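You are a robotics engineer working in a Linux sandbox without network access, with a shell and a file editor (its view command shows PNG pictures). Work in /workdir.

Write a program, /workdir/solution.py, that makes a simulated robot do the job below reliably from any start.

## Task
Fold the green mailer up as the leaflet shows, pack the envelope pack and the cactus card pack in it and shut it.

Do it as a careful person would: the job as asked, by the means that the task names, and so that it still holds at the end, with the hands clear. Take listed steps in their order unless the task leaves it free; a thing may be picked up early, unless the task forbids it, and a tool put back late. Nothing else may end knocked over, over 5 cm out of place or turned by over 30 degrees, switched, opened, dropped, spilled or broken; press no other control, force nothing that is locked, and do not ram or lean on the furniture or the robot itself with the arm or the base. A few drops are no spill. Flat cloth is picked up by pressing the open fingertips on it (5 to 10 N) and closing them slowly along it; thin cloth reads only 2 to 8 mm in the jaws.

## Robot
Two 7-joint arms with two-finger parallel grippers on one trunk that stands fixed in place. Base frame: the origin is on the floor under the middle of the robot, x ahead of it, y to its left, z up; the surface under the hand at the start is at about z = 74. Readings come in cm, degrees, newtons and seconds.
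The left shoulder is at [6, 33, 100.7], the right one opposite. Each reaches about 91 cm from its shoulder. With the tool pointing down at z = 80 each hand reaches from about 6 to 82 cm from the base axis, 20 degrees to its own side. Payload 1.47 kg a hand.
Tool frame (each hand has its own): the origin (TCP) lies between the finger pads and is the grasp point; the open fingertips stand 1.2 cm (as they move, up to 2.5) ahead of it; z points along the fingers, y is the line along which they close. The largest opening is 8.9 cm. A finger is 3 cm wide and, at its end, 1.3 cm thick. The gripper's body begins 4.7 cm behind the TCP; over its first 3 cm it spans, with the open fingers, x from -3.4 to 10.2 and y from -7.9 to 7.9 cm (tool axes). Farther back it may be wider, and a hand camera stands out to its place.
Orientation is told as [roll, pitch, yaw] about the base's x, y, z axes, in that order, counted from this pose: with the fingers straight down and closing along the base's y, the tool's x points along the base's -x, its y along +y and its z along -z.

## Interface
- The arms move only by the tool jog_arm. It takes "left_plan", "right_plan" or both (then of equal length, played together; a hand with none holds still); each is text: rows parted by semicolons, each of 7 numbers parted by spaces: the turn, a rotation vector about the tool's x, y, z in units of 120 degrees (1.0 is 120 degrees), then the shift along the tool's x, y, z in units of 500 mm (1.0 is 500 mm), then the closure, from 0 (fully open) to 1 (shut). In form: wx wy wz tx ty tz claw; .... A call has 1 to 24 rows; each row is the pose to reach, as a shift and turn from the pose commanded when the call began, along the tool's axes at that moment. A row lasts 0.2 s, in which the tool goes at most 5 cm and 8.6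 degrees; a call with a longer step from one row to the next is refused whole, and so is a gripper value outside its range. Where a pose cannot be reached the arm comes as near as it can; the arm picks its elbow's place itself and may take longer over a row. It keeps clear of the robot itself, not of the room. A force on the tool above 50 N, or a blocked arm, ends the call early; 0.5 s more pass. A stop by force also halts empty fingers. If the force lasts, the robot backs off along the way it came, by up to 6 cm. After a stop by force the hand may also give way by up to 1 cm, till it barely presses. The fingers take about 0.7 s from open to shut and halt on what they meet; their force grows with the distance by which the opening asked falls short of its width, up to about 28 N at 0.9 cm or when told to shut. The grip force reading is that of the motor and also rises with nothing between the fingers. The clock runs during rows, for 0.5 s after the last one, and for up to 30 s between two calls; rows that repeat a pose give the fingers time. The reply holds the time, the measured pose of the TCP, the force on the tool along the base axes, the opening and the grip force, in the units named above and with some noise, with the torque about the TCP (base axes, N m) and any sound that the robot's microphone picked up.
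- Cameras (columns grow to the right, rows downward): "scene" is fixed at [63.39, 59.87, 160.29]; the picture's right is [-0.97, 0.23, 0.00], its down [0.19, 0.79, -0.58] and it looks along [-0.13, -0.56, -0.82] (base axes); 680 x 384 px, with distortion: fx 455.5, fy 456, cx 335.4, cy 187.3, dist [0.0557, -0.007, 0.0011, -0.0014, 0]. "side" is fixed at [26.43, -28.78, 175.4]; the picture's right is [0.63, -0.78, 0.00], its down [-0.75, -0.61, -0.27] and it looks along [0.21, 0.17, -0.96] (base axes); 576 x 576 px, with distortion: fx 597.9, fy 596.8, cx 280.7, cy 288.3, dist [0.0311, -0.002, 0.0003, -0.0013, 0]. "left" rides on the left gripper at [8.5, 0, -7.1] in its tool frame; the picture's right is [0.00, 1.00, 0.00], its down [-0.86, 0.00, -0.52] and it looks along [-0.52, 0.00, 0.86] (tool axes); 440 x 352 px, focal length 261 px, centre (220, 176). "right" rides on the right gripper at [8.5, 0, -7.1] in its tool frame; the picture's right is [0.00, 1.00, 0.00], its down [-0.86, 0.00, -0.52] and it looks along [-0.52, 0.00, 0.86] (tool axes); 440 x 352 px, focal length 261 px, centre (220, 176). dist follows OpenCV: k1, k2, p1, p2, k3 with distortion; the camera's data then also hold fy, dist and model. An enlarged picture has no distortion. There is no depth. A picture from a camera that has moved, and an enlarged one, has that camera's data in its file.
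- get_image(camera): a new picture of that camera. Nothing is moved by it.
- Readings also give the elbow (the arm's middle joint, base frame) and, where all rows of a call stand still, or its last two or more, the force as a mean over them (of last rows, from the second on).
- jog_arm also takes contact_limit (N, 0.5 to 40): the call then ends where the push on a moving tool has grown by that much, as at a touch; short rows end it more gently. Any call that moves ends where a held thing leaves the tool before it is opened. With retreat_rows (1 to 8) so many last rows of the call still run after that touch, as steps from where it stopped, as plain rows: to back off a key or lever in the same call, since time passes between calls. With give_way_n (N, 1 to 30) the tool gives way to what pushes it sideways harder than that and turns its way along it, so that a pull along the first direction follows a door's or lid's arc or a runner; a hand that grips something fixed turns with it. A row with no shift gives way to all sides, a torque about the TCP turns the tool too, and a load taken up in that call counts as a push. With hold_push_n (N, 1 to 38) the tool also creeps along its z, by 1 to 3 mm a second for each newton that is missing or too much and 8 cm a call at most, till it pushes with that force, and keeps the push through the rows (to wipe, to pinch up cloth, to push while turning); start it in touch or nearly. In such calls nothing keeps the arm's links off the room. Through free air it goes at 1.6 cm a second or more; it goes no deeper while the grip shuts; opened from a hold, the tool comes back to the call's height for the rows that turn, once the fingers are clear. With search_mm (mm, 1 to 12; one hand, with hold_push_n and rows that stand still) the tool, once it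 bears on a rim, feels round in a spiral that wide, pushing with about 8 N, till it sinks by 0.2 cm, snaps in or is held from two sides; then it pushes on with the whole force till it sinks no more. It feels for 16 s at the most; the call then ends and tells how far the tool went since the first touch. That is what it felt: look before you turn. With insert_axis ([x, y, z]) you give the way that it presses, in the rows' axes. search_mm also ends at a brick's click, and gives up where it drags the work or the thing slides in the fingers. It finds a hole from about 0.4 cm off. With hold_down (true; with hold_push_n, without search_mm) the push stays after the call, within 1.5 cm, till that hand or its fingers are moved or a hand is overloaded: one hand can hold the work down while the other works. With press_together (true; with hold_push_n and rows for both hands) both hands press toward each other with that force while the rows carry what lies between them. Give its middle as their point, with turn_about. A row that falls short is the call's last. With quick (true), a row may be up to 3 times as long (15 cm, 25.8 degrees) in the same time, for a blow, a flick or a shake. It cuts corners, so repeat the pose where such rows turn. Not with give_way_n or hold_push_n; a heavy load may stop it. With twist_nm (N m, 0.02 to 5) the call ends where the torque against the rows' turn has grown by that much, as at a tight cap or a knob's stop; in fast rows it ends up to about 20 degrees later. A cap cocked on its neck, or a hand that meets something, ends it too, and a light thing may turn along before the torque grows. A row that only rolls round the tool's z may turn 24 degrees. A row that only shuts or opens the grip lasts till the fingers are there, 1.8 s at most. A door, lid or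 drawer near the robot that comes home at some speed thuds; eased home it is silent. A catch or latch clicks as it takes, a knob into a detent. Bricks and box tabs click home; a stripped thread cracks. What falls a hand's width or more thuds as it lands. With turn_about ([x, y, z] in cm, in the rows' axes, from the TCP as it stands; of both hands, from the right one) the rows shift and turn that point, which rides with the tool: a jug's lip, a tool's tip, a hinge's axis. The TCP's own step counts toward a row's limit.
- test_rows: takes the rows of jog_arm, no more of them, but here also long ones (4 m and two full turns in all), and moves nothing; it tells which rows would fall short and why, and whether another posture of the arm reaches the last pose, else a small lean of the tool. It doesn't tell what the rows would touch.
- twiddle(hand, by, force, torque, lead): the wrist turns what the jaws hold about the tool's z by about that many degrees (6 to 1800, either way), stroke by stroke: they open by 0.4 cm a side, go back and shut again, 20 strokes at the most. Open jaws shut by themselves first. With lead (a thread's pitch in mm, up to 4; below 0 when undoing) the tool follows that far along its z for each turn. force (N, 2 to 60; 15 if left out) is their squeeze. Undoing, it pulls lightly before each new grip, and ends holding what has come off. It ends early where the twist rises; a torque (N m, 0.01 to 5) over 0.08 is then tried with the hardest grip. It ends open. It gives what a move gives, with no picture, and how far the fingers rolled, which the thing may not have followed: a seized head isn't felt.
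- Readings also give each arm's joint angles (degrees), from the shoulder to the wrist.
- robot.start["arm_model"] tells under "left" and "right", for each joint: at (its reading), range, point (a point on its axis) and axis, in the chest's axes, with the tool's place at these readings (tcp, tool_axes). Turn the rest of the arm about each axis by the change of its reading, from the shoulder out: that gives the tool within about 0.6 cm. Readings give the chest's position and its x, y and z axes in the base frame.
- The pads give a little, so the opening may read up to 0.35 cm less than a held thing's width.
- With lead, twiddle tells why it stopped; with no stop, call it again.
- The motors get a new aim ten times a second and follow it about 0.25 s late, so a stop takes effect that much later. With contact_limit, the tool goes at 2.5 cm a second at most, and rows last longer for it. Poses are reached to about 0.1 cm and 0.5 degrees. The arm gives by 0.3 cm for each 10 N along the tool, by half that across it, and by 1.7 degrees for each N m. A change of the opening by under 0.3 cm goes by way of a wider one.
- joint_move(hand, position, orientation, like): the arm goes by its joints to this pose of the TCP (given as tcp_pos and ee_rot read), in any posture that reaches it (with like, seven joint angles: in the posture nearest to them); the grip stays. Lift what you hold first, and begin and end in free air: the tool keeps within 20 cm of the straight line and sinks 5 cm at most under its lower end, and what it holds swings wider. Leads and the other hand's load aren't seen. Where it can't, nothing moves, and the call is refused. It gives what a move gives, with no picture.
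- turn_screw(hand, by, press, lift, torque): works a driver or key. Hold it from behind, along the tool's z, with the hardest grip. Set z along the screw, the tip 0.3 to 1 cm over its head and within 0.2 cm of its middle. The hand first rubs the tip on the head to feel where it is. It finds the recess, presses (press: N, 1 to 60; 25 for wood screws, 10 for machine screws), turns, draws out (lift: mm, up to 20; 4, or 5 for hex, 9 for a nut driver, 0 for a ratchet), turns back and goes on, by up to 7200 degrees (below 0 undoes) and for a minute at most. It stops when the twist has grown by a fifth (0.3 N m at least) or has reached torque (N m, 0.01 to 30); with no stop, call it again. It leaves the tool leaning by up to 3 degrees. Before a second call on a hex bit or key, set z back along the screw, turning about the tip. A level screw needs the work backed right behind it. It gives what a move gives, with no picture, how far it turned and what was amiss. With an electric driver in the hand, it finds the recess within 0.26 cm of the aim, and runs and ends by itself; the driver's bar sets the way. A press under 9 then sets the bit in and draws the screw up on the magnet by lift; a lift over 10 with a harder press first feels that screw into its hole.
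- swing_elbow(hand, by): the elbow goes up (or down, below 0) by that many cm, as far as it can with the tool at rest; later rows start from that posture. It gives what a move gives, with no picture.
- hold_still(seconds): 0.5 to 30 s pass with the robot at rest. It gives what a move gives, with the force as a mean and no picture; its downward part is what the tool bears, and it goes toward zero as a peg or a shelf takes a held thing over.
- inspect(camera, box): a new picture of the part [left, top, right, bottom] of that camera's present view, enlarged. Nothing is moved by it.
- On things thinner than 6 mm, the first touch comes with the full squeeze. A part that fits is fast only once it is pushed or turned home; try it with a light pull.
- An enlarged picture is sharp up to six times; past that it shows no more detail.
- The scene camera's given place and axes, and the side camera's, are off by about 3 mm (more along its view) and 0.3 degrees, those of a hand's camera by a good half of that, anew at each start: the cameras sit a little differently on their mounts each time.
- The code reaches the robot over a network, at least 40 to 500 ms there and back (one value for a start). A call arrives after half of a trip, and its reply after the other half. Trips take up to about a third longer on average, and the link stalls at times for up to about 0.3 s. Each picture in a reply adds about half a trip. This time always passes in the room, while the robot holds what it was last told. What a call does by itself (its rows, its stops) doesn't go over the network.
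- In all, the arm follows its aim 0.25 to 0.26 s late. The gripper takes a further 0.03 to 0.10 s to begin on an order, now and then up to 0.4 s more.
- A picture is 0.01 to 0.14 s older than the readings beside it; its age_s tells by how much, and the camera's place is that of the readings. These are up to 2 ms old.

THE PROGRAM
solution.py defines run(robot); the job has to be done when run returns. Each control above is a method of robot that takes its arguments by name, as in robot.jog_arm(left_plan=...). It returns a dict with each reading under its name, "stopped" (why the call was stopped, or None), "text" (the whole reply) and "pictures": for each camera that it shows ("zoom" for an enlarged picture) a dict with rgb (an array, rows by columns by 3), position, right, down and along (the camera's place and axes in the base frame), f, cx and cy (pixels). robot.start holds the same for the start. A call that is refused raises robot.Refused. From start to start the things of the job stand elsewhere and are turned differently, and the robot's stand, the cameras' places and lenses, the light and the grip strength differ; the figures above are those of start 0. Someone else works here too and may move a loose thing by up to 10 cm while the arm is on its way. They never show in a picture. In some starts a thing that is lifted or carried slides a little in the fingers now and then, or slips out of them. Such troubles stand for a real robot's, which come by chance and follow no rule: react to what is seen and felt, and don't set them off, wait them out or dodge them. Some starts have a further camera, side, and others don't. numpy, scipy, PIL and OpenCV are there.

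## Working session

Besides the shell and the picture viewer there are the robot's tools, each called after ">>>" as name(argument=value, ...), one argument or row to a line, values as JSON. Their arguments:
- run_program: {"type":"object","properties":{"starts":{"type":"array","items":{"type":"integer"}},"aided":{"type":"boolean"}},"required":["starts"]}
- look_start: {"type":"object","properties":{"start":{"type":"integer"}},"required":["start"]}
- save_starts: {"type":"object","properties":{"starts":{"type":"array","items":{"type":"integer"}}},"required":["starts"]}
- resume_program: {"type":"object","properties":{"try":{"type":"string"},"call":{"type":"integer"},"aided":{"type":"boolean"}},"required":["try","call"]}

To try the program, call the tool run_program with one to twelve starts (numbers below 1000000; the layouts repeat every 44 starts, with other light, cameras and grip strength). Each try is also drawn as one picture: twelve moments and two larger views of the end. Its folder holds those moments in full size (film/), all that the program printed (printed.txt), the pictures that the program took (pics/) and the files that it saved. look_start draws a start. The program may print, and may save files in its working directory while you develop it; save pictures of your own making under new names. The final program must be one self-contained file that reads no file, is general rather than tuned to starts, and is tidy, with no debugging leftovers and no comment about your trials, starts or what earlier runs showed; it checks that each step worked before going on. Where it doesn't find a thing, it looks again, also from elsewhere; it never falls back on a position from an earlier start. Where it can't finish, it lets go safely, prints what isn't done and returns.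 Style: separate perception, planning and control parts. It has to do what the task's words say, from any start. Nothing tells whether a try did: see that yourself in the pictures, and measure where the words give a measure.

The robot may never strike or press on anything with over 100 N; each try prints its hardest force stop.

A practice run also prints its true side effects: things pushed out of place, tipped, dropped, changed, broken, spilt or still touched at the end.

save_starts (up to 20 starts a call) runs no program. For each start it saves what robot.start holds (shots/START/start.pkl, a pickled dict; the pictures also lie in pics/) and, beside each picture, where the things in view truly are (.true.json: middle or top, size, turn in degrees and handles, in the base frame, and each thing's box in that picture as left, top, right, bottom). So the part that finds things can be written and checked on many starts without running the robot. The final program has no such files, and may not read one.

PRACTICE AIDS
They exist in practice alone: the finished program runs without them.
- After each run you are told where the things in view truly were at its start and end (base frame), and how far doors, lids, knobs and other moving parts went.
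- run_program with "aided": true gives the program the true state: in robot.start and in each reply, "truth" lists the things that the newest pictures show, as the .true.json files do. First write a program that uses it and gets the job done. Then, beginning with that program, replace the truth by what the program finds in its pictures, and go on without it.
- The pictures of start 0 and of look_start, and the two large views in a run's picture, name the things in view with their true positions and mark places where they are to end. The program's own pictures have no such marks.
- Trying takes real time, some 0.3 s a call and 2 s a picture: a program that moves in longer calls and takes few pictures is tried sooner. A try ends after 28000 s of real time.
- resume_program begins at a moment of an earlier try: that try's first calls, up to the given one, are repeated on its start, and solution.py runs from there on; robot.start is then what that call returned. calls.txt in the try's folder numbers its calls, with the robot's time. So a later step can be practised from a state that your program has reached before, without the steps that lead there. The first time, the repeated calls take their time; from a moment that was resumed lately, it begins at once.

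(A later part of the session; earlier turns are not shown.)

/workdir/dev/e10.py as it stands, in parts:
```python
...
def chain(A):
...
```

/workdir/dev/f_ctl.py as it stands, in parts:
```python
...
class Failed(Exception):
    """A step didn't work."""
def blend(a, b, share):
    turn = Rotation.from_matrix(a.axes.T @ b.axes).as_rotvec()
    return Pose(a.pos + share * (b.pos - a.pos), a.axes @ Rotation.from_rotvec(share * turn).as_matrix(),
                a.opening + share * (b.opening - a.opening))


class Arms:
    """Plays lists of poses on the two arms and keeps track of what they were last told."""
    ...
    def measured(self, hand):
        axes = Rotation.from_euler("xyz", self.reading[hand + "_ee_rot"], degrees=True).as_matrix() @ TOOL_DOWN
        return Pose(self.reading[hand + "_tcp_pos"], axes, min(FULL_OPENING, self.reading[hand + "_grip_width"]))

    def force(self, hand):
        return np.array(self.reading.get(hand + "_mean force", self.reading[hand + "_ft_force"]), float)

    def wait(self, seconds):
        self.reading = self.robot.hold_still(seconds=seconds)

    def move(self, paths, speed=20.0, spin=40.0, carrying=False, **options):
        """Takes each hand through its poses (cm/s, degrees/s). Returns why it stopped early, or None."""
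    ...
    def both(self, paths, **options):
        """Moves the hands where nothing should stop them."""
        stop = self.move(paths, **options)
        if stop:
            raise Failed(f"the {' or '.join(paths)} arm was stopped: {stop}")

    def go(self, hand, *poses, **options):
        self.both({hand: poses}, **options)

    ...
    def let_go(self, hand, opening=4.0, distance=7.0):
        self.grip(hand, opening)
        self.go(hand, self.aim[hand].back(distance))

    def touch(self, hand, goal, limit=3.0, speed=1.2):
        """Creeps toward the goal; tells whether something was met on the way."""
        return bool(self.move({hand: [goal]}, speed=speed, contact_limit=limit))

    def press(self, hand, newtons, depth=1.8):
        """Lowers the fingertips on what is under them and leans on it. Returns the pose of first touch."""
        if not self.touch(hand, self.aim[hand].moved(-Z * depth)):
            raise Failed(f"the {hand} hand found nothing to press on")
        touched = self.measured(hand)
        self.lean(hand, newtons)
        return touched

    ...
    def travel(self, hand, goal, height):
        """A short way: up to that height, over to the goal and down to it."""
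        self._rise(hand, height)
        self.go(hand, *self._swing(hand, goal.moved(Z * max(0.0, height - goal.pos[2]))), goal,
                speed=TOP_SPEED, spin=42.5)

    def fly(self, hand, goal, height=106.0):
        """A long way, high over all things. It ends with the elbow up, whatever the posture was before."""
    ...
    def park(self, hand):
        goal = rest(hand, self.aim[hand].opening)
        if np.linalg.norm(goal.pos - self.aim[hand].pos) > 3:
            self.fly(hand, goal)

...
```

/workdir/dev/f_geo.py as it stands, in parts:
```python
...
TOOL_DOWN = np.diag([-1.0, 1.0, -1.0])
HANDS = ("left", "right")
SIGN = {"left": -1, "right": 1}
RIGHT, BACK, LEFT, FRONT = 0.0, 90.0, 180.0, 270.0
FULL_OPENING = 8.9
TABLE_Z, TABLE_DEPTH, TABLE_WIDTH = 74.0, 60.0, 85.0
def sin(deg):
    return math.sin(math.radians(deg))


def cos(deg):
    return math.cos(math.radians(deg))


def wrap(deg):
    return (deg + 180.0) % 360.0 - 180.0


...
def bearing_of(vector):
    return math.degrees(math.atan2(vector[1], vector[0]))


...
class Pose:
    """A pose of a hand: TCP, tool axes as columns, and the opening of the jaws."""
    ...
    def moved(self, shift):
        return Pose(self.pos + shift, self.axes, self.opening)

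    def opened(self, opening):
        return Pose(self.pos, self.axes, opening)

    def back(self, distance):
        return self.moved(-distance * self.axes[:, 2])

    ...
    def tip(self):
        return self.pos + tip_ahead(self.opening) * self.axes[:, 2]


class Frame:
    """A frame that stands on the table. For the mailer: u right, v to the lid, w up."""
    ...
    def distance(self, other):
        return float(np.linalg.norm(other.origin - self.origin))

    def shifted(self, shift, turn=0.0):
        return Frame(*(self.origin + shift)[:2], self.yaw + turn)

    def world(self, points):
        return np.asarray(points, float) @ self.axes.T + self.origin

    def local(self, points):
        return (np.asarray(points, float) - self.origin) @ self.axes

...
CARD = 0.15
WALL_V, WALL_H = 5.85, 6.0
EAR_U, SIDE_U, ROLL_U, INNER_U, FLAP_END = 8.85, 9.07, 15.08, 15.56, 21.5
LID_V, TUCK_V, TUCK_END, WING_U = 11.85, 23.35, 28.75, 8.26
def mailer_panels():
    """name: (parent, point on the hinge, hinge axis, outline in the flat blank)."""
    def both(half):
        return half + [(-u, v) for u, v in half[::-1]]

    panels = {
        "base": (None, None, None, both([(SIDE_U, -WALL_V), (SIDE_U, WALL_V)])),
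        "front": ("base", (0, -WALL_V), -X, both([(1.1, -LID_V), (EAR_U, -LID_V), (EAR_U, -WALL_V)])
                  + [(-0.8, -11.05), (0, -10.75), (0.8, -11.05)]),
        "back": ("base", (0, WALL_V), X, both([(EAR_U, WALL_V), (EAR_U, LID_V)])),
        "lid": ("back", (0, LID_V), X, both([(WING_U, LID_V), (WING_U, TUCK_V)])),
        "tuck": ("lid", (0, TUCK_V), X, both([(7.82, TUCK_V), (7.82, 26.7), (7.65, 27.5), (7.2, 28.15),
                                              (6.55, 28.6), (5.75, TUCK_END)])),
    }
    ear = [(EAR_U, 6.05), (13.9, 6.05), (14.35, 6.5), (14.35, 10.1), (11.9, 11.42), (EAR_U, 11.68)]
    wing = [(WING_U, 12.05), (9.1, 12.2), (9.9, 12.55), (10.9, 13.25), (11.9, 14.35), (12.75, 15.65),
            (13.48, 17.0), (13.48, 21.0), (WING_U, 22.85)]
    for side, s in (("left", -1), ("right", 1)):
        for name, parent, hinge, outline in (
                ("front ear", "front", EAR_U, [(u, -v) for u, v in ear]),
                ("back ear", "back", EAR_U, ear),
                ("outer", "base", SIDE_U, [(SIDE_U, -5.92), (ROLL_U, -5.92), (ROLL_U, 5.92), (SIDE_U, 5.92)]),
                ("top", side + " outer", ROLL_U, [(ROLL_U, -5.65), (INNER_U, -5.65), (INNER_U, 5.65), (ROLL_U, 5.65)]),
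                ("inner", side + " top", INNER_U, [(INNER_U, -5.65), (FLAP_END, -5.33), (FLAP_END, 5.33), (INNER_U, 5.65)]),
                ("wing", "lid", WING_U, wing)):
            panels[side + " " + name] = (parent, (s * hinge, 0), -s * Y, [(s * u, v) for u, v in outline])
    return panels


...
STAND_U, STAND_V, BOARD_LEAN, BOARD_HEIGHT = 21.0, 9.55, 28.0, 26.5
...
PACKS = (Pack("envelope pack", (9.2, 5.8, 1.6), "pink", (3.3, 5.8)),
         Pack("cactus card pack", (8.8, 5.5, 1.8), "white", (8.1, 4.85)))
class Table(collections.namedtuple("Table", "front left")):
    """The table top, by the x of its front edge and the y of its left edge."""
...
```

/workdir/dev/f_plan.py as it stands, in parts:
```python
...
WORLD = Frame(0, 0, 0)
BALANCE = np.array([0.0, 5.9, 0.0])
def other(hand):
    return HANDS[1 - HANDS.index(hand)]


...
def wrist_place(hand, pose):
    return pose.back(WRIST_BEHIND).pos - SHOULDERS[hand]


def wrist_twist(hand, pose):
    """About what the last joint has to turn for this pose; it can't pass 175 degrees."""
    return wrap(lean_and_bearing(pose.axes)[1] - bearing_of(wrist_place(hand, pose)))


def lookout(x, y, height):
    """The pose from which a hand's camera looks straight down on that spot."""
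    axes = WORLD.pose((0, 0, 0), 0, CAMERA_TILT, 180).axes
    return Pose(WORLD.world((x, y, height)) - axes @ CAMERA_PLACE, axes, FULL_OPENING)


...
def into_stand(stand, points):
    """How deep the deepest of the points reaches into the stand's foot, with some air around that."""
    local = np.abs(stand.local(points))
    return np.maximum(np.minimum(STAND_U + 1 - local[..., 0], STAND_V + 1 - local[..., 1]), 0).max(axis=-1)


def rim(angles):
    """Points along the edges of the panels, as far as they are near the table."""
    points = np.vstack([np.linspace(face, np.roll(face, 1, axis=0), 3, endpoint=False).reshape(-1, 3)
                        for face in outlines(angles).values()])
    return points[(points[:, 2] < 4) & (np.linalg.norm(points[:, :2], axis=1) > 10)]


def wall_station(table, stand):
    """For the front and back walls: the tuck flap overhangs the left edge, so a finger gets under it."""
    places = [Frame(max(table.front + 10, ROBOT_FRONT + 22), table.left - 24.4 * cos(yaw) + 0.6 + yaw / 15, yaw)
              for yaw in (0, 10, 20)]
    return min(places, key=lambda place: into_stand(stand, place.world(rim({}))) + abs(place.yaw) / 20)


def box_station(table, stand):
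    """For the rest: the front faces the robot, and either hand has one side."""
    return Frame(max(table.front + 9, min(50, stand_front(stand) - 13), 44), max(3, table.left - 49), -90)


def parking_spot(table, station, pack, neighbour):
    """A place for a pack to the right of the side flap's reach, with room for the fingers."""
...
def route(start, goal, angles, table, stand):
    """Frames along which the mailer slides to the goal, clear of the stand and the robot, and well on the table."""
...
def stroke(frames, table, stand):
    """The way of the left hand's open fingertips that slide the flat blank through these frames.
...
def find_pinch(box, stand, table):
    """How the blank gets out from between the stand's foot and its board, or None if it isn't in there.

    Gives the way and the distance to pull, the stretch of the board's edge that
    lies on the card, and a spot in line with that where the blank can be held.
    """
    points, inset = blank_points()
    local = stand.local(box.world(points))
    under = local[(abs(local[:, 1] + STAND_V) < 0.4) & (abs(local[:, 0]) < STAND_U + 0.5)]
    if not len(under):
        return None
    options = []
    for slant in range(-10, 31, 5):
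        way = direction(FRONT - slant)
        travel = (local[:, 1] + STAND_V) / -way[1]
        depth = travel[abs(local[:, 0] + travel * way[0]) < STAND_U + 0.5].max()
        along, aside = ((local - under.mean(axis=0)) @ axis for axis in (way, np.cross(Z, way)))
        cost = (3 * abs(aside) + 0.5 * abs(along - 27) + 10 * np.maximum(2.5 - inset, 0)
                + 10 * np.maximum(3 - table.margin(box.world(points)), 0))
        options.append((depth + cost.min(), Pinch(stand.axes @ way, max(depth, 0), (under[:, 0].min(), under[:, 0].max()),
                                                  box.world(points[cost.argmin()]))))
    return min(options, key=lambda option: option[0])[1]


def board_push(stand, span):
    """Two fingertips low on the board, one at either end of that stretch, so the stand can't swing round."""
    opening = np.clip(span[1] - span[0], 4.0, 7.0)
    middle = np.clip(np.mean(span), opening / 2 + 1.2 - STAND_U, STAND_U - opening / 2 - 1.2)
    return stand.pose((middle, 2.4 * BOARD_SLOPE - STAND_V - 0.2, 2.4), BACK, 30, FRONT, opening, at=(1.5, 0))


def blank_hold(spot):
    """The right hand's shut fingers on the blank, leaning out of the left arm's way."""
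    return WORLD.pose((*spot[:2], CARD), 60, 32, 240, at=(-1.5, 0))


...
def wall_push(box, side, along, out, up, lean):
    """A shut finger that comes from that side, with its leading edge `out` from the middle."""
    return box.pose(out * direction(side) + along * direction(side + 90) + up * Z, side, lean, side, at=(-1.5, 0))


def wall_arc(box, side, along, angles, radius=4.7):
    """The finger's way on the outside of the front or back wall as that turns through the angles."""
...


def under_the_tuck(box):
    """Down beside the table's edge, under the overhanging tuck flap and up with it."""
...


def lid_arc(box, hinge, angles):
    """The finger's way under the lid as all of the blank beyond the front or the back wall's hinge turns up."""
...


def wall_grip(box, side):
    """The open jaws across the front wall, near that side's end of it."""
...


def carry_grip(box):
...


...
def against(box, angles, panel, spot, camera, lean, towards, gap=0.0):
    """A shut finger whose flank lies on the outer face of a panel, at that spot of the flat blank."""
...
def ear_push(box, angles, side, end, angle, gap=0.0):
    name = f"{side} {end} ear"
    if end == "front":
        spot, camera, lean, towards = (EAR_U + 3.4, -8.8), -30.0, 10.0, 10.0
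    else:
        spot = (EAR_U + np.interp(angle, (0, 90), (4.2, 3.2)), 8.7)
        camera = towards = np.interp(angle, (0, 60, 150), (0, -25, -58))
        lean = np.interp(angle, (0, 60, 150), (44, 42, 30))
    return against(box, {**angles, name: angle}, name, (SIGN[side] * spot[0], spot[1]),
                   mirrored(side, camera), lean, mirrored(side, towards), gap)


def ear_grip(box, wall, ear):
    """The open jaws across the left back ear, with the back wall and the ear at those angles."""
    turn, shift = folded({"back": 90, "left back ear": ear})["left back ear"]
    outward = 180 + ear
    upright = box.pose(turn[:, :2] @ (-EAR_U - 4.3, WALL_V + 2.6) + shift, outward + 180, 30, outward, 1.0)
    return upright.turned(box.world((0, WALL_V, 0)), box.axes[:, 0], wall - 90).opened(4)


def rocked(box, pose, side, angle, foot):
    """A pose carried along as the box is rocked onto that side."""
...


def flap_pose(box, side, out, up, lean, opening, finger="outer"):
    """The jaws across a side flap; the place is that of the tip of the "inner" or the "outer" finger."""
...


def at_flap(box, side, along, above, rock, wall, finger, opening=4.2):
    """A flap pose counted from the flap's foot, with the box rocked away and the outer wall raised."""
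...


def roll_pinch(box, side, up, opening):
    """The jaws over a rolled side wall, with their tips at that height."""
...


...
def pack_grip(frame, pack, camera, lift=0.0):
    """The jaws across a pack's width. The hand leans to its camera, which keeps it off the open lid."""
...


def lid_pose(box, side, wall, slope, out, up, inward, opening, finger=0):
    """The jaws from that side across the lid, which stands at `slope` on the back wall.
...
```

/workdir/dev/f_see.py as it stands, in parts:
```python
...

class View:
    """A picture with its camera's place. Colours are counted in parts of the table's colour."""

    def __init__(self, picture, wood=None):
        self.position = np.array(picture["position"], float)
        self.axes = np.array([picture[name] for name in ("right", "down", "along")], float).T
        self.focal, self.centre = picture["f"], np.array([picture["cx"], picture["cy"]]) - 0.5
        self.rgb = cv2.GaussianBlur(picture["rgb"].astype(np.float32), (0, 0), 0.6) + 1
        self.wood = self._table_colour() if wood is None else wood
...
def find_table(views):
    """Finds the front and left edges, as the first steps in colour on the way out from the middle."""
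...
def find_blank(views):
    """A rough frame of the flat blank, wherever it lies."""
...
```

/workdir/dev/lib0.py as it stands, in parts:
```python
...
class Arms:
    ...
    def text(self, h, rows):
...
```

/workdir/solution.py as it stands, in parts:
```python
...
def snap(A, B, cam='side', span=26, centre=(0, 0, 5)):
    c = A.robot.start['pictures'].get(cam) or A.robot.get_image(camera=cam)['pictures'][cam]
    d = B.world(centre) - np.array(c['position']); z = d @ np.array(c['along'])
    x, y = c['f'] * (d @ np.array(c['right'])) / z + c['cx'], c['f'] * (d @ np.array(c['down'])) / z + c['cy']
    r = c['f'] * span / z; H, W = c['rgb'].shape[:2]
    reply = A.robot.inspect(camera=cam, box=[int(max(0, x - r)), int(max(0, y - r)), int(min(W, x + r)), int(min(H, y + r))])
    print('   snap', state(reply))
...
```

```bash
cd /workdir; cat > dev/f_job.py <<'E'


# ---------------------------------------------------------------- keeping track of the things

class Scene:
    """What is known about the things on the table, and the looking that keeps it up to date."""

    def __init__(self, robot, arms):
        self.robot, self.arms = robot, arms
        self.wood = dict.fromkeys(HANDS)
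        self.table = self.stand = self.stand_home = self.box = None
        self.angles, self.packs = {}, {}

    def view(self, hand):
        view = View(self.robot.get_image(camera=hand)["pictures"][hand], self.wood[hand])
        self.wood[hand] = view.wood
        return view

    def look(self, spots, height):
        """Pictures from above those spots, one for each hand named."""
        for hand, (x, y) in spots.items():
            self.arms.fly(hand, lookout(np.clip(x, 38, 58), -SIGN[hand] * max(-SIGN[hand] * y, -8), height), 100)
        return [self.view(hand) for hand in spots]

    def survey(self):
        for x, y in ((58, 5), (52, 10), (46, 1)):
            views = self.look({"left": (x, y + 20), "right": (x, y - 20)}, 55)
            self.table = find_table(views)
            if self.table:
                guess = Frame(self.table.front + 45, self.table.left - 50, -90)
                self.stand = self.stand_home = find_stand(views, self.table, guess, 6)
                self.box, _, misfit = fit_mailer(views, find_blank(views), {}, {}, 1)
                if self.stand and misfit < MISFIT:
                    return self.note_packs(views[::-1])
        raise Failed("the table, the leaflet and the mailer weren't all found")

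    def note_packs(self, views):
        low, high = (self.table.front, self.table.left - TABLE_WIDTH), (self.table.front + TABLE_DEPTH, self.table.left)
        for pack in PACKS:
            self.packs[pack] = next(filter(None, (find_pack(view, pack, low, high) for view in views)), None)

    def locate_pack(self, pack):
        for x, y in ((12, -62), (25, -50), (20, -72), (10, -40)):
            if self.packs[pack]:
                break
            self.note_packs(self.look({"right": (self.table.front + x, self.table.left + y)}, 48))
        if not self.packs[pack]:
            raise Failed(f"the {pack.name} wasn't found")
        return self.packs[pack]

    def locate(self, unsure=None, hands=HANDS):
        """Looks at the mailer with those hands and updates its frame and the hinges named in `unsure`."""
        for ahead, aside, height in ((-5, 17, 50), (3, 22, 56)):
            x, y, _ = self.box.world(BALANCE * (self.angles.get("back", 0) < 45))
            views = self.look({hand: (x + ahead, y - SIGN[hand] * aside) for hand in hands}, height)
            for spread in (1.5, 6.0):
                box, angles, misfit = fit_mailer(views, self.box, self.angles, unsure or {}, spread)
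                if misfit < MISFIT:
                    self.box, self.angles = box, angles
                    return views
        raise Failed("the mailer doesn't look as it should")

    def locate_blank(self):
        """Updates the flat blank and the stand, which it may have taken along."""
        x, y, _ = (self.box.world(BALANCE) + self.stand.world((-STAND_U, -STAND_V, 0))) / 2
        for height in (55, 60):
            views = self.look({"left": (x - 5, y + 3 * height - 160)}, height)
            box, _, misfit = fit_mailer(views, find_blank(views), {}, {}, 1)
            stand = find_stand(views, self.table, self.stand, 4)
            if stand and misfit < MISFIT:
                self.box, self.stand = box, stand
                return
        raise Failed("the blank and the leaflet weren't both found")


# ---------------------------------------------------------------- the job

class Job:
    """The steps of the leaflet. Each one checks its result and can be begun again."""

    def __init__(self, robot):
        self.arms = Arms(robot)
        self.scene = Scene(robot, self.arms)

    def steps(self):
        return (("finding the things", self.scene.survey),
                ("making room", self.make_room),
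                ("laying out the blank", self.lay_out_blank),
                ("raising the back wall", self.raise_back_wall),
                ("raising the front wall", self.raise_front_wall),
                ("turning the mailer to the robot", self.bring_box),
                ("folding the ears in", self.fold_ears),
                ("rolling the right wall", self.roll_right_wall),
                ("rolling the left wall", self.roll_left_wall),
                ("packing", self.pack),
                ("shutting the lid", self.shut_lid))

    def hands_off(self):
        for hand in HANDS:
            pose = self.arms.aim[hand]
            if pose.pos[2] < TABLE_Z + 28:
                loose = pose.opened(min(FULL_OPENING, self.arms.measured(hand).opening + 2.5))
                self.arms.move({hand: [loose]})
                self.arms.move({hand: [loose.back(8)]}, speed=8)
        for hand in HANDS:
            self.arms.park(hand)

    # Packs

    def make_room(self):
        scene = self.scene
        station = box_station(scene.table, scene.stand_home)
        self.arms.park("left")
        for pack in sorted(PACKS, key=lambda p: scene.locate_pack(p).origin[1]):
            neighbour = scene.locate_pack(PACKS[1 - PACKS.index(pack)])
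            spot = parking_spot(scene.table, station, scene.locate_pack(pack), neighbour)
            if spot:
                camera = self.pick(pack)
                self.put(pack, spot, camera, 0, 2.5)
        self.arms.park("right")

    def pick(self, pack):
        """Takes a pack from the table with the right hand. Returns the camera's bearing on the pack."""
        arms, scene = self.arms, self.scene
        for _ in range(4):
            frame = scene.locate_pack(pack)
            camera = min((0, 180), key=lambda c: abs(wrist_twist("right", pack_grip(frame, pack, c)) - 30))
            arms.fly("right", pack_grip(frame, pack, camera).opened(FULL_OPENING).back(9))
            seen = find_pack(scene.view("right"), pack, frame.origin - 10, frame.origin + 10)
            scene.packs[pack] = seen and Frame(*seen.origin[:2], frame.yaw + wrap(2 * (seen.yaw - frame.yaw)) / 2)
            if seen and seen.distance(frame) < 1.5:
                grip = pack_grip(scene.packs[pack], pack, camera).opened(FULL_OPENING)
                arms.go("right", grip.back(4), speed=15)
                if not arms.move({"right": [grip]}, speed=4) and abs(arms.grip("right", 0) - pack.size[1]) < 0.7:
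                    return camera
                arms.let_go("right", FULL_OPENING)
                scene.packs[pack] = None
        raise Failed(f"the {pack.name} couldn't be picked up")

    def put(self, pack, place, camera, lift, clearance):
        """Carries the pack in the right hand over that clearance and sets it down, `lift` above the table."""
        arms = self.arms
        goal = pack_grip(place, pack, camera, lift).opened(0)
        self.scene.packs[pack] = None
        arms.travel("right", goal.moved(Z * 0.9), goal.pos[2] + clearance)
        if abs(arms.measured("right").opening - pack.size[1]) > 0.7:
            raise Failed(f"the {pack.name} slipped out")
        arms.touch("right", goal.moved(-Z * 0.4), limit=2)
        arms.let_go("right", pack.size[1] + 1.6, 9)
        self.scene.packs[pack] = place

    # The flat blank

    def lay_out_blank(self):
        scene = self.scene
        station = wall_station(scene.table, scene.stand_home)
        self.arms.park("right")
        for _ in range(30):
            scene.locate_blank()
            box, stand = scene.box, scene.stand
            pinch = find_pinch(box, stand, scene.table)
            miss = station.local(box.origin)
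            if abs(stand_lag(stand, scene.stand_home)).max() > 3:
                self.push_stand(pinch)
            elif pinch:
                self.slide([box.shifted(pinch.way * s) for s in np.linspace(0, np.clip(pinch.depth + 3, 5, 8), 3)], 14)
            elif abs(wrap(station.yaw - box.yaw)) > 5 or abs(miss[0]) > 1.5 or abs(miss[1]) > 1:
                frames = route(box, station, {}, scene.table, stand)
                self.slide([f for f in frames if abs(wrap(f.yaw - box.yaw)) < 50 and f.distance(box) < 18], 10)
            else:
                return
        raise Failed("the blank didn't come to lie at the table's edge")

    def slide(self, frames, newtons):
        arms = self.arms
        path = stroke(frames, self.scene.table, self.scene.stand)
        arms.fly("left", path[0].moved(Z * 0.8))
        arms.press("left", newtons)
        sunk = Z * (arms.aim["left"].pos[2] - path[0].pos[2])
        arms.move({"left": [pose.moved(sunk) for pose in path[1:]]}, speed=5, spin=25, hold_push_n=newtons)
        arms.go("left", arms.aim["left"].moved(Z * 3))
        self.scene.box = frames[-1]

    def push_stand(self, pinch):
        """Pushes the stand back to its place. If it pinches the blank, that is held, and comes out bit by bit."""
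        arms, stand, home = self.arms, self.scene.stand, self.scene.stand_home
        lag = stand_lag(stand, home)
        middle = 15 * np.clip((lag[1] - lag[0]) / 3, -1, 1)
        span = pinch.span if pinch else (middle - 4, middle + 4)
        start, end = board_push(stand, span), board_push(home, span)
        hand = "left" if pinch else min(HANDS, key=lambda h: np.linalg.norm(wrist_place(h, end)))
        arms.park(other(hand))
        arms.fly(hand, start.moved(-2.0 * stand.axes[:, 1]))
        if pinch:
            arms.fly("right", blank_hold(pinch.hold).moved(Z * 0.9), 92)
            arms.press("right", 32)
        length = np.linalg.norm(end.pos - start.pos)
        gone, push = -1.0, 0.0
        for _ in range(120):
            gone = min(gone + np.clip((23 - push) * 0.07, -0.5, 0.8), length + 0.06 * push)
            arms.go(hand, *[blend(start, end, gone / length)] * 3, speed=1.5)
            push = -arms.force(hand) @ stand.axes[:, 1]
            if gone >= length + 0.06 * push - 0.05:
                break
            if push > 18:
                arms.wait(6)
        arms.go(hand, arms.aim[hand].moved(-4 * stand.axes[:, 1]), speed=4)
        self.scene.stand = home
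        arms.park("right")

    # The front and back walls

    def raise_back_wall(self):
        """Tips all behind the front wall up, which creases that wall too, and then folds the back wall over."""
        arms, box = self.arms, self.scene.box
        path = under_the_tuck(box)
        arms.fly("left", path[0])
        hold = box.pose((2, -8.3, CARD), FRONT, 32, FRONT, 6.0, at=(1.5, 0))
        arms.fly("right", hold.moved(Z * 0.8))
        arms.press("right", 14)
        arms.go("left", *path[1:], speed=10)
        arms.go("left", *lid_arc(box, -WALL_V, (28, 35, 42, 49, 56, 63, 70, 76, 82, 88, 88)), speed=14)
        arms.go("left", *lid_arc(box, -WALL_V, (80, 70, 60, 50, 40, 30)), *lid_arc(box, WALL_V, (32,)), speed=16)
        inner = hold.moved(4.1 * box.axes[:, 1])
        arms.go("right", hold.moved(Z * 2.5), inner.moved(Z * 2.5), inner.moved(Z * 0.9), speed=7)
        arms.press("right", 15)
        arms.go("left", *lid_arc(box, WALL_V, range(40, 101, 10)), speed=10)
        arms.go("left", wall_push(box, BACK, -2, WALL_V + 10 * cos(97), 10 * sin(97), 44),
                *wall_arc(box, BACK, -2, (95,)), speed=8)
        arms.go("left", *wall_arc(box, BACK, -2, (100, 110, 120, 130, 136, 141, 141, 141)), speed=6)
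        arms.wait(20)
        arms.go("left", *wall_arc(box, BACK, -2, (130, 110, 90, 75)), wall_push(box, BACK, -2, 13, 5, 42), speed=10)
        arms.go("right", arms.aim["right"].moved(Z * 3), arms.aim["right"].moved(box.axes @ (0, -10, 12)))
        arms.go("left", wall_push(box, BACK, -2, 22, 10, 42))
        self.scene.angles = {"back": 76, "lid": -5, "front": 35}
        self.scene.locate({"back": 10, "lid": 4, "front": 12})
        if self.scene.angles["back"] < 55:
            raise Failed("the back wall doesn't stand")

    def raise_front_wall(self):
        arms, box = self.arms, self.scene.box
        arms.fly("right", wall_push(box, FRONT, -6, 14, 1.6, 25))
        arms.fly("left", box.pose((9.5, 2.0, CARD + 0.8), FRONT, 9, FRONT, FULL_OPENING))
        arms.press("left", 18)
        arms.go("right", wall_push(box, FRONT, -6, 10.4, 1.6, 25), speed=6)
        arms.go("right", *wall_arc(box, FRONT, -6, (30, 45, *range(60, 141, 10))), speed=6)
        arms.go("right", *wall_arc(box, FRONT, -6, (150, 156, 161, 161, 161)), speed=2)
        arms.wait(25)
        arms.go("right", *wall_arc(box, FRONT, -6, (150, 130, 110, 90, 75)), wall_push(box, FRONT, -6, 13, 5, 42),
                speed=10)
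        arms.go("left", arms.aim["left"].moved(Z * 12))
        self.scene.angles.update({"front": 88, "left front ear": -20, "right front ear": -20})
        self.scene.locate({"back": 5, "lid": 3, "front": 10, "left front ear": 12, "right front ear": 12})
        if self.scene.angles["front"] < 70:
            raise Failed("the front wall doesn't stand")

    def bring_box(self):
        arms, scene = self.arms, self.scene
        station = box_station(scene.table, scene.stand)
        for _ in range(4):
            if scene.box.distance(station) < 2.5 and abs(wrap(scene.box.yaw - station.yaw)) < 7:
                return
            grips = [carry_grip(frame) for frame in route(scene.box, station, scene.angles, scene.table, scene.stand)]
            arms.park("right")
            self.take_wall("left", grips[0])
            arms.go("left", *[grip.opened(0) for grip in grips[2::2]], speed=12, spin=30)
            arms.let_go("left", distance=8)
            scene.box = station
            scene.locate({"back": 5, "lid": 3, "front": 5})
        raise Failed("the mailer didn't come along")

    def take_wall(self, hand, grip):
        self.arms.fly(hand, grip.back(6))
        self.arms.go(hand, grip, speed=8)
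        if not 0.07 < self.arms.grip(hand, 0) < 0.6:
            raise Failed(f"the {hand} hand didn't get hold of the card")

    # The ears and the side walls

    def fold_ears(self):
        arms, scene = self.arms, self.scene
        for side in ("right", "left"):
            arms.park(side)
            self.take_wall(other(side), wall_grip(scene.box, other(side)))
            walls = {"back": scene.angles["back"] + 3, "front": 90}
            for end, first in (("back", (0,)), ("front", (-30, -15, 0))):
                def push(angle, gap=0.0):
                    return ear_push(scene.box, walls, side, end, angle, gap)

                near = push(first[0], 1.2)
                arms.fly(side, near.back(8)) if end == "back" else arms.travel(side, near.back(8), 90)
                arms.go(side, near, speed=12)
                arms.go(side, *map(push, (*first, 20, 40, 60, 80, 100, 120, 135, 150, 150, 150)), speed=8)
                arms.go(side, push(120), push(100), push(80), push(80).back(8), speed=12)
                scene.angles[f"{side} {end} ear"] = 75
            arms.let_go(other(side))
            ears = [f"{side} {end} ear" for end in ("back", "front")]
            scene.locate({"back": 4, "lid": 3, **dict.fromkeys(ears, 12)})
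            if min(scene.angles[ear] for ear in ears) < 45:
                raise Failed(f"the {side} ears don't point inward")

    def roll_right_wall(self):
        """The left hand sets the back wall upright by its ear, or the other ear would block the roll."""
        arms, scene = self.arms, self.scene
        wall, ear = scene.angles["back"], 74
        arms.park("left")
        self.take_wall("right", wall_grip(scene.box, "right"))
        self.take_wall("left", ear_grip(scene.box, wall, ear))
        arms.go("left", *[ear_grip(scene.box, angle, ear).opened(0) for angle in ((wall + 87) / 2, 87)], speed=4)
        arms.press("left", 9)
        arms.let_go("right")
        scene.angles["back"] = 87
        self.roll("right", 9.9)

    def roll_left_wall(self):
        self.scene.locate(hands=["left"])
        self.roll("left", SIDE_U)
        self.arms.let_go("left", 3, 8)
        self.scene.locate({"back": 4, "lid": 4})

    def roll(self, side, foot):
        """Rocks the box so that the open jaws get around the flap, and rolls that over the ears till it locks."""
        arms, box, holder = self.arms, self.scene.box, other(side)
        hold = arms.aim[holder]
        arms.fly(side, at_flap(box, side, 15.5, -1.5, 25, 0, "inner"))
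        arms.go(holder, *[rocked(box, hold, holder, angle, foot) for angle in (8, 16, 25)], speed=5, spin=20)
        arms.go(side, *[at_flap(box, side, along, above, 25, 0, "inner") for along, above in (
            (10.3, -1.5), (10, 0.8), (8.4, 3), (6.4, 3.85), (4.6, 3.85))], speed=8)
        stages = ((25, 10), (16, 24), (8, 38), (0, 52))
        arms.both({holder: [rocked(box, hold, holder, rock, foot) for rock, _ in stages],
                   side: [at_flap(box, side, 5, 0, rock, wall, "outer") for rock, wall in stages]}, speed=6, spin=20)
        arms.go(side, *[at_flap(box, side, along, -0.1, 0, wall, "outer", opening) for along, wall, opening in (
            (4.7, 65, 4.2), (4.3, 78, 4.4), (3.9, 88, 4.6))], speed=6)
        for up, lean, opening in ((4.2, 30, 4.0), (3.6, 10, 3.6), (2.6, 0, 2.4)):
            arms.go(side, flap_pose(box, side, 9.3, up, lean, opening), speed=6, spin=30)
            if np.linalg.norm(arms.force(side)) > 8:
                raise Failed(f"the {side} wall's roll is blocked")
        arms.go(side, roll_pinch(box, side, 2.6, 1.4), speed=2)
        arms.let_go(holder, 3)
        self.latch(side)
        self.scene.angles.update({side + " outer": 90, side + " top": 87, side + " inner": 93,
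                                  side + " back ear": 90, side + " front ear": 90})

    def latch(self, side):
        """Strokes down the rolled wall with lightly shut jaws till its tabs click into the base."""
        arms, box = self.arms, self.scene.box
        for squeeze in (0.25, 0.25, 0.15, 0.15):
            arms.go(side, roll_pinch(box, side, 4.0, 1.0), speed=3)
            arms.grip(side, squeeze)
            arms.go(side, *[roll_pinch(box, side, 1.9, squeeze)] * 8, speed=1)
            clicked = "click" in arms.heard
            arms.grip(side, 1.0)
            if clicked:
                arms.go(side, roll_pinch(box, side, 2.2, 1.0), speed=2)
                return arms.grip(side, 0)
        raise Failed(f"the {side} wall's tabs didn't click")

    # The packs and the lid

    def pack(self):
        arms, scene = self.arms, self.scene
        arms.park("left")
        lift = CARD
        for pack in PACKS:
            self.pick(pack)
            place = Frame(*scene.box.world((0, 0.3, 0))[:2], scene.box.yaw + 90)
            self.put(pack, place, 180, lift, 9)
            lift += pack.size[2]
        scene.locate({"back": 4, "lid": 4})

    def shut_lid(self):
        arms, box, angles = self.arms, self.scene.box, self.scene.angles
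        wall, slope = angles["back"], angles["back"] + angles["lid"]

        def jaws(side, out, up, inward, opening, finger=0):
            return lid_pose(box, side, wall, slope, out, up, inward, opening, finger)

        def fold_wing(side):
            arms.go(side, jaws(side, 18, 7.3, -2.5, 4.4, 1), jaws(side, 11.8, 7.3, -2.5, 4.4, 1), speed=12)
            arms.go(side, *[jaws(side, out, 7.3, inward, opening, 1) for out, inward, opening in (
                (11.8, -0.7, 4.4), (11.4, 1.2, 4.4), (10.6, 2.3, 4.4), (9, 3.2, 4.4), (7.2, 3.2, 4.4),
                (5.9, 2.3, 3.4), (5.6, 1.3, 2.2))], jaws(side, 5.6, 7.3, 0.15, 0.6).opened(0), speed=5)

        def tuck(angle, gap=0.0):
            return against(box, {**angles, "tuck": angle}, "tuck", (5.2, TUCK_V + 3.8), RIGHT, 65, RIGHT, gap)

        arms.park("right")
        arms.fly("left", jaws("left", 16, 11.7, 0, 4))
        arms.go("left", jaws("left", 7.1, 7.6, 0, 4), speed=8)
        arms.go("left", jaws("left", 7.1, 7.6, 0, 0.3).opened(0))
        arms.fly("right", tuck(0, 1.5).back(7))
        arms.go("right", tuck(0, 1.5), speed=10)
        arms.go("right", *map(tuck, (0, 20, 40, 60, 80, 100, 118, 118)), speed=7)
        arms.go("right", tuck(100), tuck(80), tuck(70).back(10), speed=10)
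        fold_wing("right")
        arms.go("left", jaws("left", 7.1, 7.6, 0, 3))
        arms.go("left", jaws("left", 17, 11.7, 0, 4), speed=12)
        fold_wing("left")

        def held(side, at, inward=0.15, opening=0.0, out=5.6):
            return lid_pose(box, side, wall, at, out, 7.3 + (out - 5.6) * 0.3, inward, max(opening, 0.6)).opened(opening)

        def on_tuck(at, angle, down, gap=0.0):
            return against(box, {"back": wall, "lid": at - wall, "tuck": angle}, "tuck", (-1.5, TUCK_V + down),
                           -45, 45, -45, gap)

        def on_lid(at, gap=0.0):
            return against(box, {"back": wall, "lid": at - wall}, "lid", (0, LID_V + 9.3), -45, 25, -45, gap)

        arms.both({hand: [held(hand, at) for at in (90, 105, 120, 135)] for hand in HANDS}, speed=6, spin=20)
        arms.go("right", held("right", 135, -0.5, 2))
        arms.go("right", held("right", 135, -0.5, 2, 16), speed=8)
        arms.fly("right", on_tuck(135, 55, 4.4, 2.5), 100)
        stages = ((135, 60, 4.4), (137, 80, 4.4), (141, 100, 4.4), (147, 112, 4.2), (153, 112, 3.5), (159, 106, 2.4))
        arms.both({"right": [on_tuck(*stage) for stage in stages], "left": [held("left", stage[0]) for stage in stages]},
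                  speed=4, spin=15)
        arms.go("right", on_tuck(159, 106, 2.4, 2), on_tuck(159, 106, -3, 2), on_lid(159, 1.5), on_lid(159, 0.1), speed=8)
        arms.go("left", held("left", 159, -0.6, 2))
        arms.go("left", held("left", 159, -0.6, 2, 16), speed=6)
        arms.go("right", on_lid(166), on_lid(172), on_lid(176), speed=3)
        arms.press("right", 6)
        arms.wait(15)
        arms.go("right", arms.aim["right"].moved(Z * 10), speed=6)
        angles.update({"lid": 180 - wall, "tuck": 90, "left wing": 90, "right wing": 90})
        self.scene.locate({"lid": 8})
        self.hands_off()


def run(robot):
    job = Job(robot)
    for name, step in job.steps():
        try:
            step()
        except (Failed, robot.Refused) as reason:
            job.hands_off()
            print(f"Not done from {name} on: {reason}")
            return
    print("The mailer is folded, packed and shut.")
E
python3 - <<'E'
s=open('/workdir/dev/f_plan.py').read()
s=s.replace('''def board_push(''','''def stand_lag(stand, home):
    """How far the left and the right end of the board have come forward from their places."""
    return -STAND_V - home.local(stand.world([(-STAND_U, -STAND_V, 0), (STAND_U, -STAND_V, 0)]))[:, 1]


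def board_push(''')
open('/workdir/dev/f_plan.py','w').write(s)
s=open('/workdir/dev/f_see.py').read()
s=s.replace('''class View:''','''MISFIT = 0.08


class View:''')
open('/workdir/dev/f_see.py','w').write(s)
E
cat > /workdir/dev/f_dbg.py <<'E'


# ======== development layer (never in the final program)
import builtins, pickle, base64, sys, traceback, time
np.set_printoptions(precision=1, suppress=True, linewidth=250)
LOG, TRUTH, SEEN, G = [], {}, {}, {'calls': 0, 't': 0}
OPT = dict(first=0, last=99, state=None, moves=True, hook=None)
NAMES = {'back wall': 'back', 'front wall': 'front', 'tuck flap': 'tuck', 'lid': 'lid'}
for _s in HANDS: NAMES.update({f'{_s} back ear': f'{_s} back ear', f'{_s} front ear': f'{_s} front ear', f'{_s} outer wall': f'{_s} outer', f'{_s} wall top': f'{_s} top', f'{_s} inner wall': f'{_s} inner', f'{_s} lid wing': f'{_s} wing'})
def print(*a): LOG.append(' '.join(map(str, a)))
def short(n): return ''.join(w[0] for w in n.split()) if ' ' in n else n[:4]
def changes():
    out = ''
    for n, t in TRUTH.items():
        if 'now' in t:
            if abs(t['now'] - SEEN.get(n, 0)) > 2.5: SEEN[n] = t['now']; out += ' %s=%.0f' % (short(n), t['now'])
        elif 'yaw' in t:
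            p = np.r_[t['centre'], t['yaw'] / 5, t.get('tilt', 0) / 5]
            if n not in SEEN or np.abs(p - SEEN[n]).max() > .45: SEEN[n] = p; out += ' %s(%.1f,%.1f,%.1f|%.0f%s)' % (short(n).upper(), *t['centre'], t['yaw'], '/%d' % t['tilt'] if t.get('tilt') else '')
    return out
def true_box():
    m = TRUTH.get('green mailer')
    return m and Frame(*m['centre'][:2], m['yaw'])
def note(text):
    return ' | '.join(l[:170] for l in text.split('\n') if not l.startswith(('t:', 'left_', 'right_', 'chest')) and 'joints allow' not in l and 'stops so far' not in l and l.strip())
class Spy:
    def __init__(s, r): s.__dict__['r'] = r
    def __getattr__(s, k):
        f = getattr(s.r, k)
        if k in ('start', 'Refused'): return f
        def g(**kw):
            G['calls'] += 1
            try: r = f(**kw)
            except s.r.Refused as e: print('  REFUSED', k, str(e)[:200]); raise
            TRUTH.update({t['name'].replace('green mailer ', ''): t for t in r.get('truth', [])}); G['t'] = r.get('t', G['t'])
            if k in ('jog_arm', 'joint_move', 'hold_still'):
                fr = sys._getframe(1); chain = []
                while fr: chain.append((fr.f_code.co_name, fr.f_lineno, type(fr.f_locals.get('self')).__name__)); fr = fr.f_back
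                names = [c[0] for c in chain]; top = next((c for c in chain if c[2] in ('Job', 'Scene')), chain[0])
                ch, nt = changes(), note(r['text']); B = true_box() or G['job'].scene.box or WORLD
                nt = '' if 'touch' in names and len(nt) and 'contact' in nt.lower() and 'hear' not in nt else nt
                quiet = any(n in names for n in ('fly', 'travel', 'lean', 'park'))
                if ch or nt or not quiet:
                    o = '%d %.0fs %s:%d' % (G['calls'], r['t'], top[0][:9], top[1])
                    for h in HANDS:
                        F = np.array(r.get(h + '_mean force', r[h + '_ft_force']))
                        if h + '_plan' in kw or kw.get('hand') == h or np.linalg.norm(F) > 2.5:
                            ax = Rotation.from_euler('xyz', r[h + '_ee_rot'], degrees=True).as_matrix() @ TOOL_DOWN; w = min(8.9, r[h + '_grip_width'])
                            o += ' %s(%.1f,%.1f,%.1f)w%.1f' % (h[0].upper(), *B.local(Pose(r[h + '_tcp_pos'], ax, w).tip()), w)
                            if np.linalg.norm(F) > 2: o += 'F(%.0f,%.0f,%.0f)' % tuple(B.axes.T @ F)
                            if nt and 'hear' not in nt: o += 'q' + ','.join('%.0f' % q for q in r[h + '_joint angles'])
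                    print(o + ch, nt)
            return r
        return g
def err(F, n, m=360):
    t = TRUTH.get(n)
    return 'none' if F is None else '(%.1f,%.1f|%.0f)' % (*F.origin[:2], F.yaw) if not t else 'err(%.2f,%.2f|%.1f)' % (*(F.origin[:2] - t['centre'][:2]), (F.yaw - t['yaw'] + m / 2) % m - m / 2)
_fit = fit_mailer
def fit_mailer(views, guess, angles, unsure, spread):
    B, a, q = _fit(views, guess, angles, unsure, spread); T = {NAMES[n]: t['now'] for n, t in TRUTH.items() if n in NAMES}
    print('  * fit call %d v%d s%.0f %s q%.3f' % (G['calls'], len(views), spread, err(B, 'green mailer'), q), *['%s %.0f/%.0f' % (short(n), a[n], T.get(n, -99)) for n in unsure], changes())
    return B, a, q
_fp = find_pack
def find_pack(view, pack, *a, **k):
    F = _fp(view, pack, *a, **k); print('  * pack', short(pack.name), err(F, pack.name, 180), changes()); return F
_fs = find_stand
def find_stand(*a):
    F = _fs(*a); print('  * stand', err(F, 'mailer leaflet'), F and '%.1f,%.1f|%.0f' % (*F.origin[:2], F.yaw)); return F
_pi = find_pinch
def find_pinch(*a):
    p = _pi(*a)
    if p: print('  * pinch way %.0f depth %.1f span %.1f..%.1f hold' % (bearing_of(p.way), p.depth, *p.span), p.hold)
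    return p
def plain(v):
    return ('F', *map(float, v.origin[:2]), float(v.yaw)) if isinstance(v, Frame) else ('P', v.pos.tolist(), v.axes.tolist(), float(v.opening)) if isinstance(v, Pose) else ('T', *map(float, v)) if isinstance(v, Table) \
        else ('D', [(k.name if isinstance(k, Pack) else k, plain(x)) for k, x in v.items()]) if isinstance(v, dict) else ('A', v.tolist()) if isinstance(v, np.ndarray) else ('V', float(v) if isinstance(v, np.floating) else v)
def unplain(v):
    k = v[0]; P = {p.name: p for p in PACKS}
    return Frame(*v[1:]) if k == 'F' else Pose(v[1], np.array(v[2]), v[3]) if k == 'P' else Table(*v[1:]) if k == 'T' else {P.get(n, n): unplain(x) for n, x in v[1]} if k == 'D' else np.array(v[1], np.float32) if k == 'A' else v[1]
_steps = Job.steps
def steps(job):
    G['job'] = job; out = []
    if OPT['state']:
        st = OPT['state']; G['calls'] += st['call']
        for k, v in st['scene'].items(): setattr(job.scene, k, unplain(v))
        job.arms.aim = unplain(st['aim']); job.arms.fixes = dict.fromkeys(HANDS, 6)
    def wrap_step(i, name, f):
        def g():
            print('#### %d %s call %d t=%.0f' % (i, name, G['calls'], G['t']))
            if not G.get(i):
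                G[i] = 1; open('state%d.txt' % i, 'w').write(repr(dict(call=G['calls'], aim=plain(job.arms.aim), scene={k: plain(v) for k, v in vars(job.scene).items() if k not in ('robot', 'arms')})))
            try: return f()
            except Exception as e:
                print('!!!! ' + ' < '.join('%s:%d' % (f.name, f.lineno) for f in traceback.extract_tb(e.__traceback__)[:0:-1]), repr(e)[:300]); raise
            finally: open('log.txt', 'w').write('\n'.join(LOG) + '\n')
        return g
    S = list(_steps(job)) + [('end', lambda: OPT['hook'] and OPT['hook'](job))]
    return [(n, wrap_step(i, n, f)) for i, (n, f) in enumerate(S) if OPT['first'] <= i <= OPT['last']] + ([('end', wrap_step(OPT['last'] + 1, 'end', S[-1][1]))] if OPT['last'] < len(S) - 1 else [])
Job.steps = steps
_run = run
def run(robot):
    if OPT['state'] and 'left_tcp_pos' not in robot.start: robot.start = robot.hold_still(seconds=.5); G['calls'] += 1
    try: _run(Spy(robot))
    except Exception as e: print('CRASH ' + ' < '.join('%s:%d' % (f.name, f.lineno) for f in traceback.extract_tb(e.__traceback__)[::-1]), repr(e)[:300])
    finally: open('log.txt', 'w').write('\n'.join(LOG) + '\n'); builtins.print(LOG[-1][-200:])
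E
cat > /workdir/b.sh <<'E'
#!/bin/bash
# ./b.sh [last] [run_dir first] -> dev build (optionally resuming);  ./b.sh final -> clean build
cd /workdir; cat dev/f_geo.py dev/f_see.py dev/f_plan.py dev/f_ctl.py dev/f_job.py > solution.py
if [ "$1" != final ]; then cat dev/f_dbg.py >> solution.py; echo "OPT['last']=${1:-99}" >> solution.py
 if [ -n "$2" ]; then echo "OPT['first']=$3; OPT['state']=$(cat runs/$2/state$3.txt)" >> solution.py; grep -o "'call': [0-9]*" runs/$2/state$3.txt; fi
 [ -f dev/extra.py ] && cat dev/extra.py >> solution.py
fi
python3 -c "exec(open('solution.py').read())"; python3 -m pyflakes solution.py 2>/dev/null | head; wc -l solution.py
E
chmod +x /workdir/b.sh; cd /workdir; ./b.sh
cat > /tmp/k.py <<'E'
import time
src=''.join(open(f'dev/f_{n}.py').read() for n in ('geo','see','plan')); exec(src)
np.set_printoptions(precision=1,suppress=True,linewidth=200)
J={0:((51.8,8.9,4),(78.6,-15.2,-86),30,39),1:((53.9,11.4,-116),(84.2,-19.3,-90),35,39),3:((60.2,31.1,-116),(82.3,-6.9,-98),40,44),4:((52.6,8,-119),(73.4,-16.8,-91),25,34),
5:((58.9,26.1,-134),(85.4,-5.1,-96),40,49),12:((57,29,-119),(86.6,-1.9,-87),45,49),14:((49.9,33.8,-6),(77,8.9,-88),30,54),16:((52.5,29.4,-122),(77.4,-8,-99),35,44),17:((53.9,11.3,-73),(77.9,-17.1,-93),30,34),18:((46.6,29.8,-110),(77.6,-6.7,-91),35,49),10:((43.7,13.9,-79),(73.9,-19,-90),25,39),7:((63.8,27.3,164),(84,-14.1,-90),35,44),8:((62.2,20.2,-79),(88.9,-14.6,-92),40,44)}
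for s,(b,st,e,L) in J.items():
    B,S,T=Frame(*b),Frame(*st),Table(e,L); t0=time.time(); p=find_pinch(B,S,T); A=wall_station(T,S); Bx=box_station(T,S)
    r=route(A,Bx,{'back':75,'front':88},T,S); r2=route(B,A,{},T,S)
    print(s,p and 'way %.0f d %.1f hold %s'%(bearing_of(p.way),p.depth,B.local(p.hold)[:2]),'A',A.origin[:2],A.yaw,'B',Bx.origin[:2],'carry into %.1f'%max(into_stand(S,f.world(rim({'back':75,'front':88}))) for f in r),'mid',r2[10].origin[:2],'%.1fs'%(time.time()-t0))
E
python3 /tmp/k.py
```

```text
1417 solution.py
0 way 154 d 1.7 hold [-8.   8.5] A [40.  15.2] 0.0 B [50.  3.] carry into 0.0 mid [45.8 13. ] 0.6s
1 way 150 d 6.1 hold [ 1.5 -2.5] A [45.  15.2] 0.0 B [50.  3.] carry into 0.0 mid [48.6 15.3] 0.6s
3 way 142 d 4.8 hold [ 3.5 -5. ] A [50.  20.2] 0.0 B [50.  3.] carry into 0.0 mid [53.9 28.3] 0.6s
4 way 149 d 17.2 hold [ 4.5 -9.5] A [39.5 10.2] 0.0 B [50.  3.] carry into 0.1 mid [33.9  1.6] 0.6s
5 way 169 d 6.4 hold [13.5  2. ] A [50.  25.2] 0.0 B [50.  3.] carry into 0.0 mid [52.7 34.2] 0.8s
12 way 153 d 7.5 hold [ 5. -3.] A [55.  25.2] 0.0 B [54.  3.] carry into 0.5 mid [52.  28.7] 0.9s
14 way 177 d 4.4 hold [-9.5 -5. ] A [40.  30.2] 0.0 B [50.  5.] carry into 0.0 mid [44.3 32.9] 0.9s
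16 way 146 d 5.1 hold [ 4.5 -2. ] A [45.  20.2] 0.0 B [50.  3.] carry into 0.0 mid [50.6 26.4] 0.9s
17 None A [40.  10.2] 0.0 B [50.  3.] carry into 0.0 mid [46.9 10.8] 0.9s
18 way 154 d 2.3 hold [ 4.5 -1. ] A [45.  25.2] 0.0 B [50.  3.] carry into 0.2 mid [45.8 27.5] 1.0s
10 None A [39.5 15.2] 0.0 B [50.  3.] carry into 0.2 mid [41.6 14.5] 1.0s
7 None A [45.  20.2] 0.0 B [50.  3.] carry into 0.0 mid [54.4 23.8] 1.0s
8 None A [50.  20.2] 0.0 B [50.  3.] carry into 0.0 mid [56.1 20.2] 1.0s
```

```bash
cd /workdir; sed -i 's/for slant in range(-10, 31, 5)/for slant in range(-10, 21, 5)/' dev/f_plan.py; ./b.sh
```

```text
1417 solution.py
```

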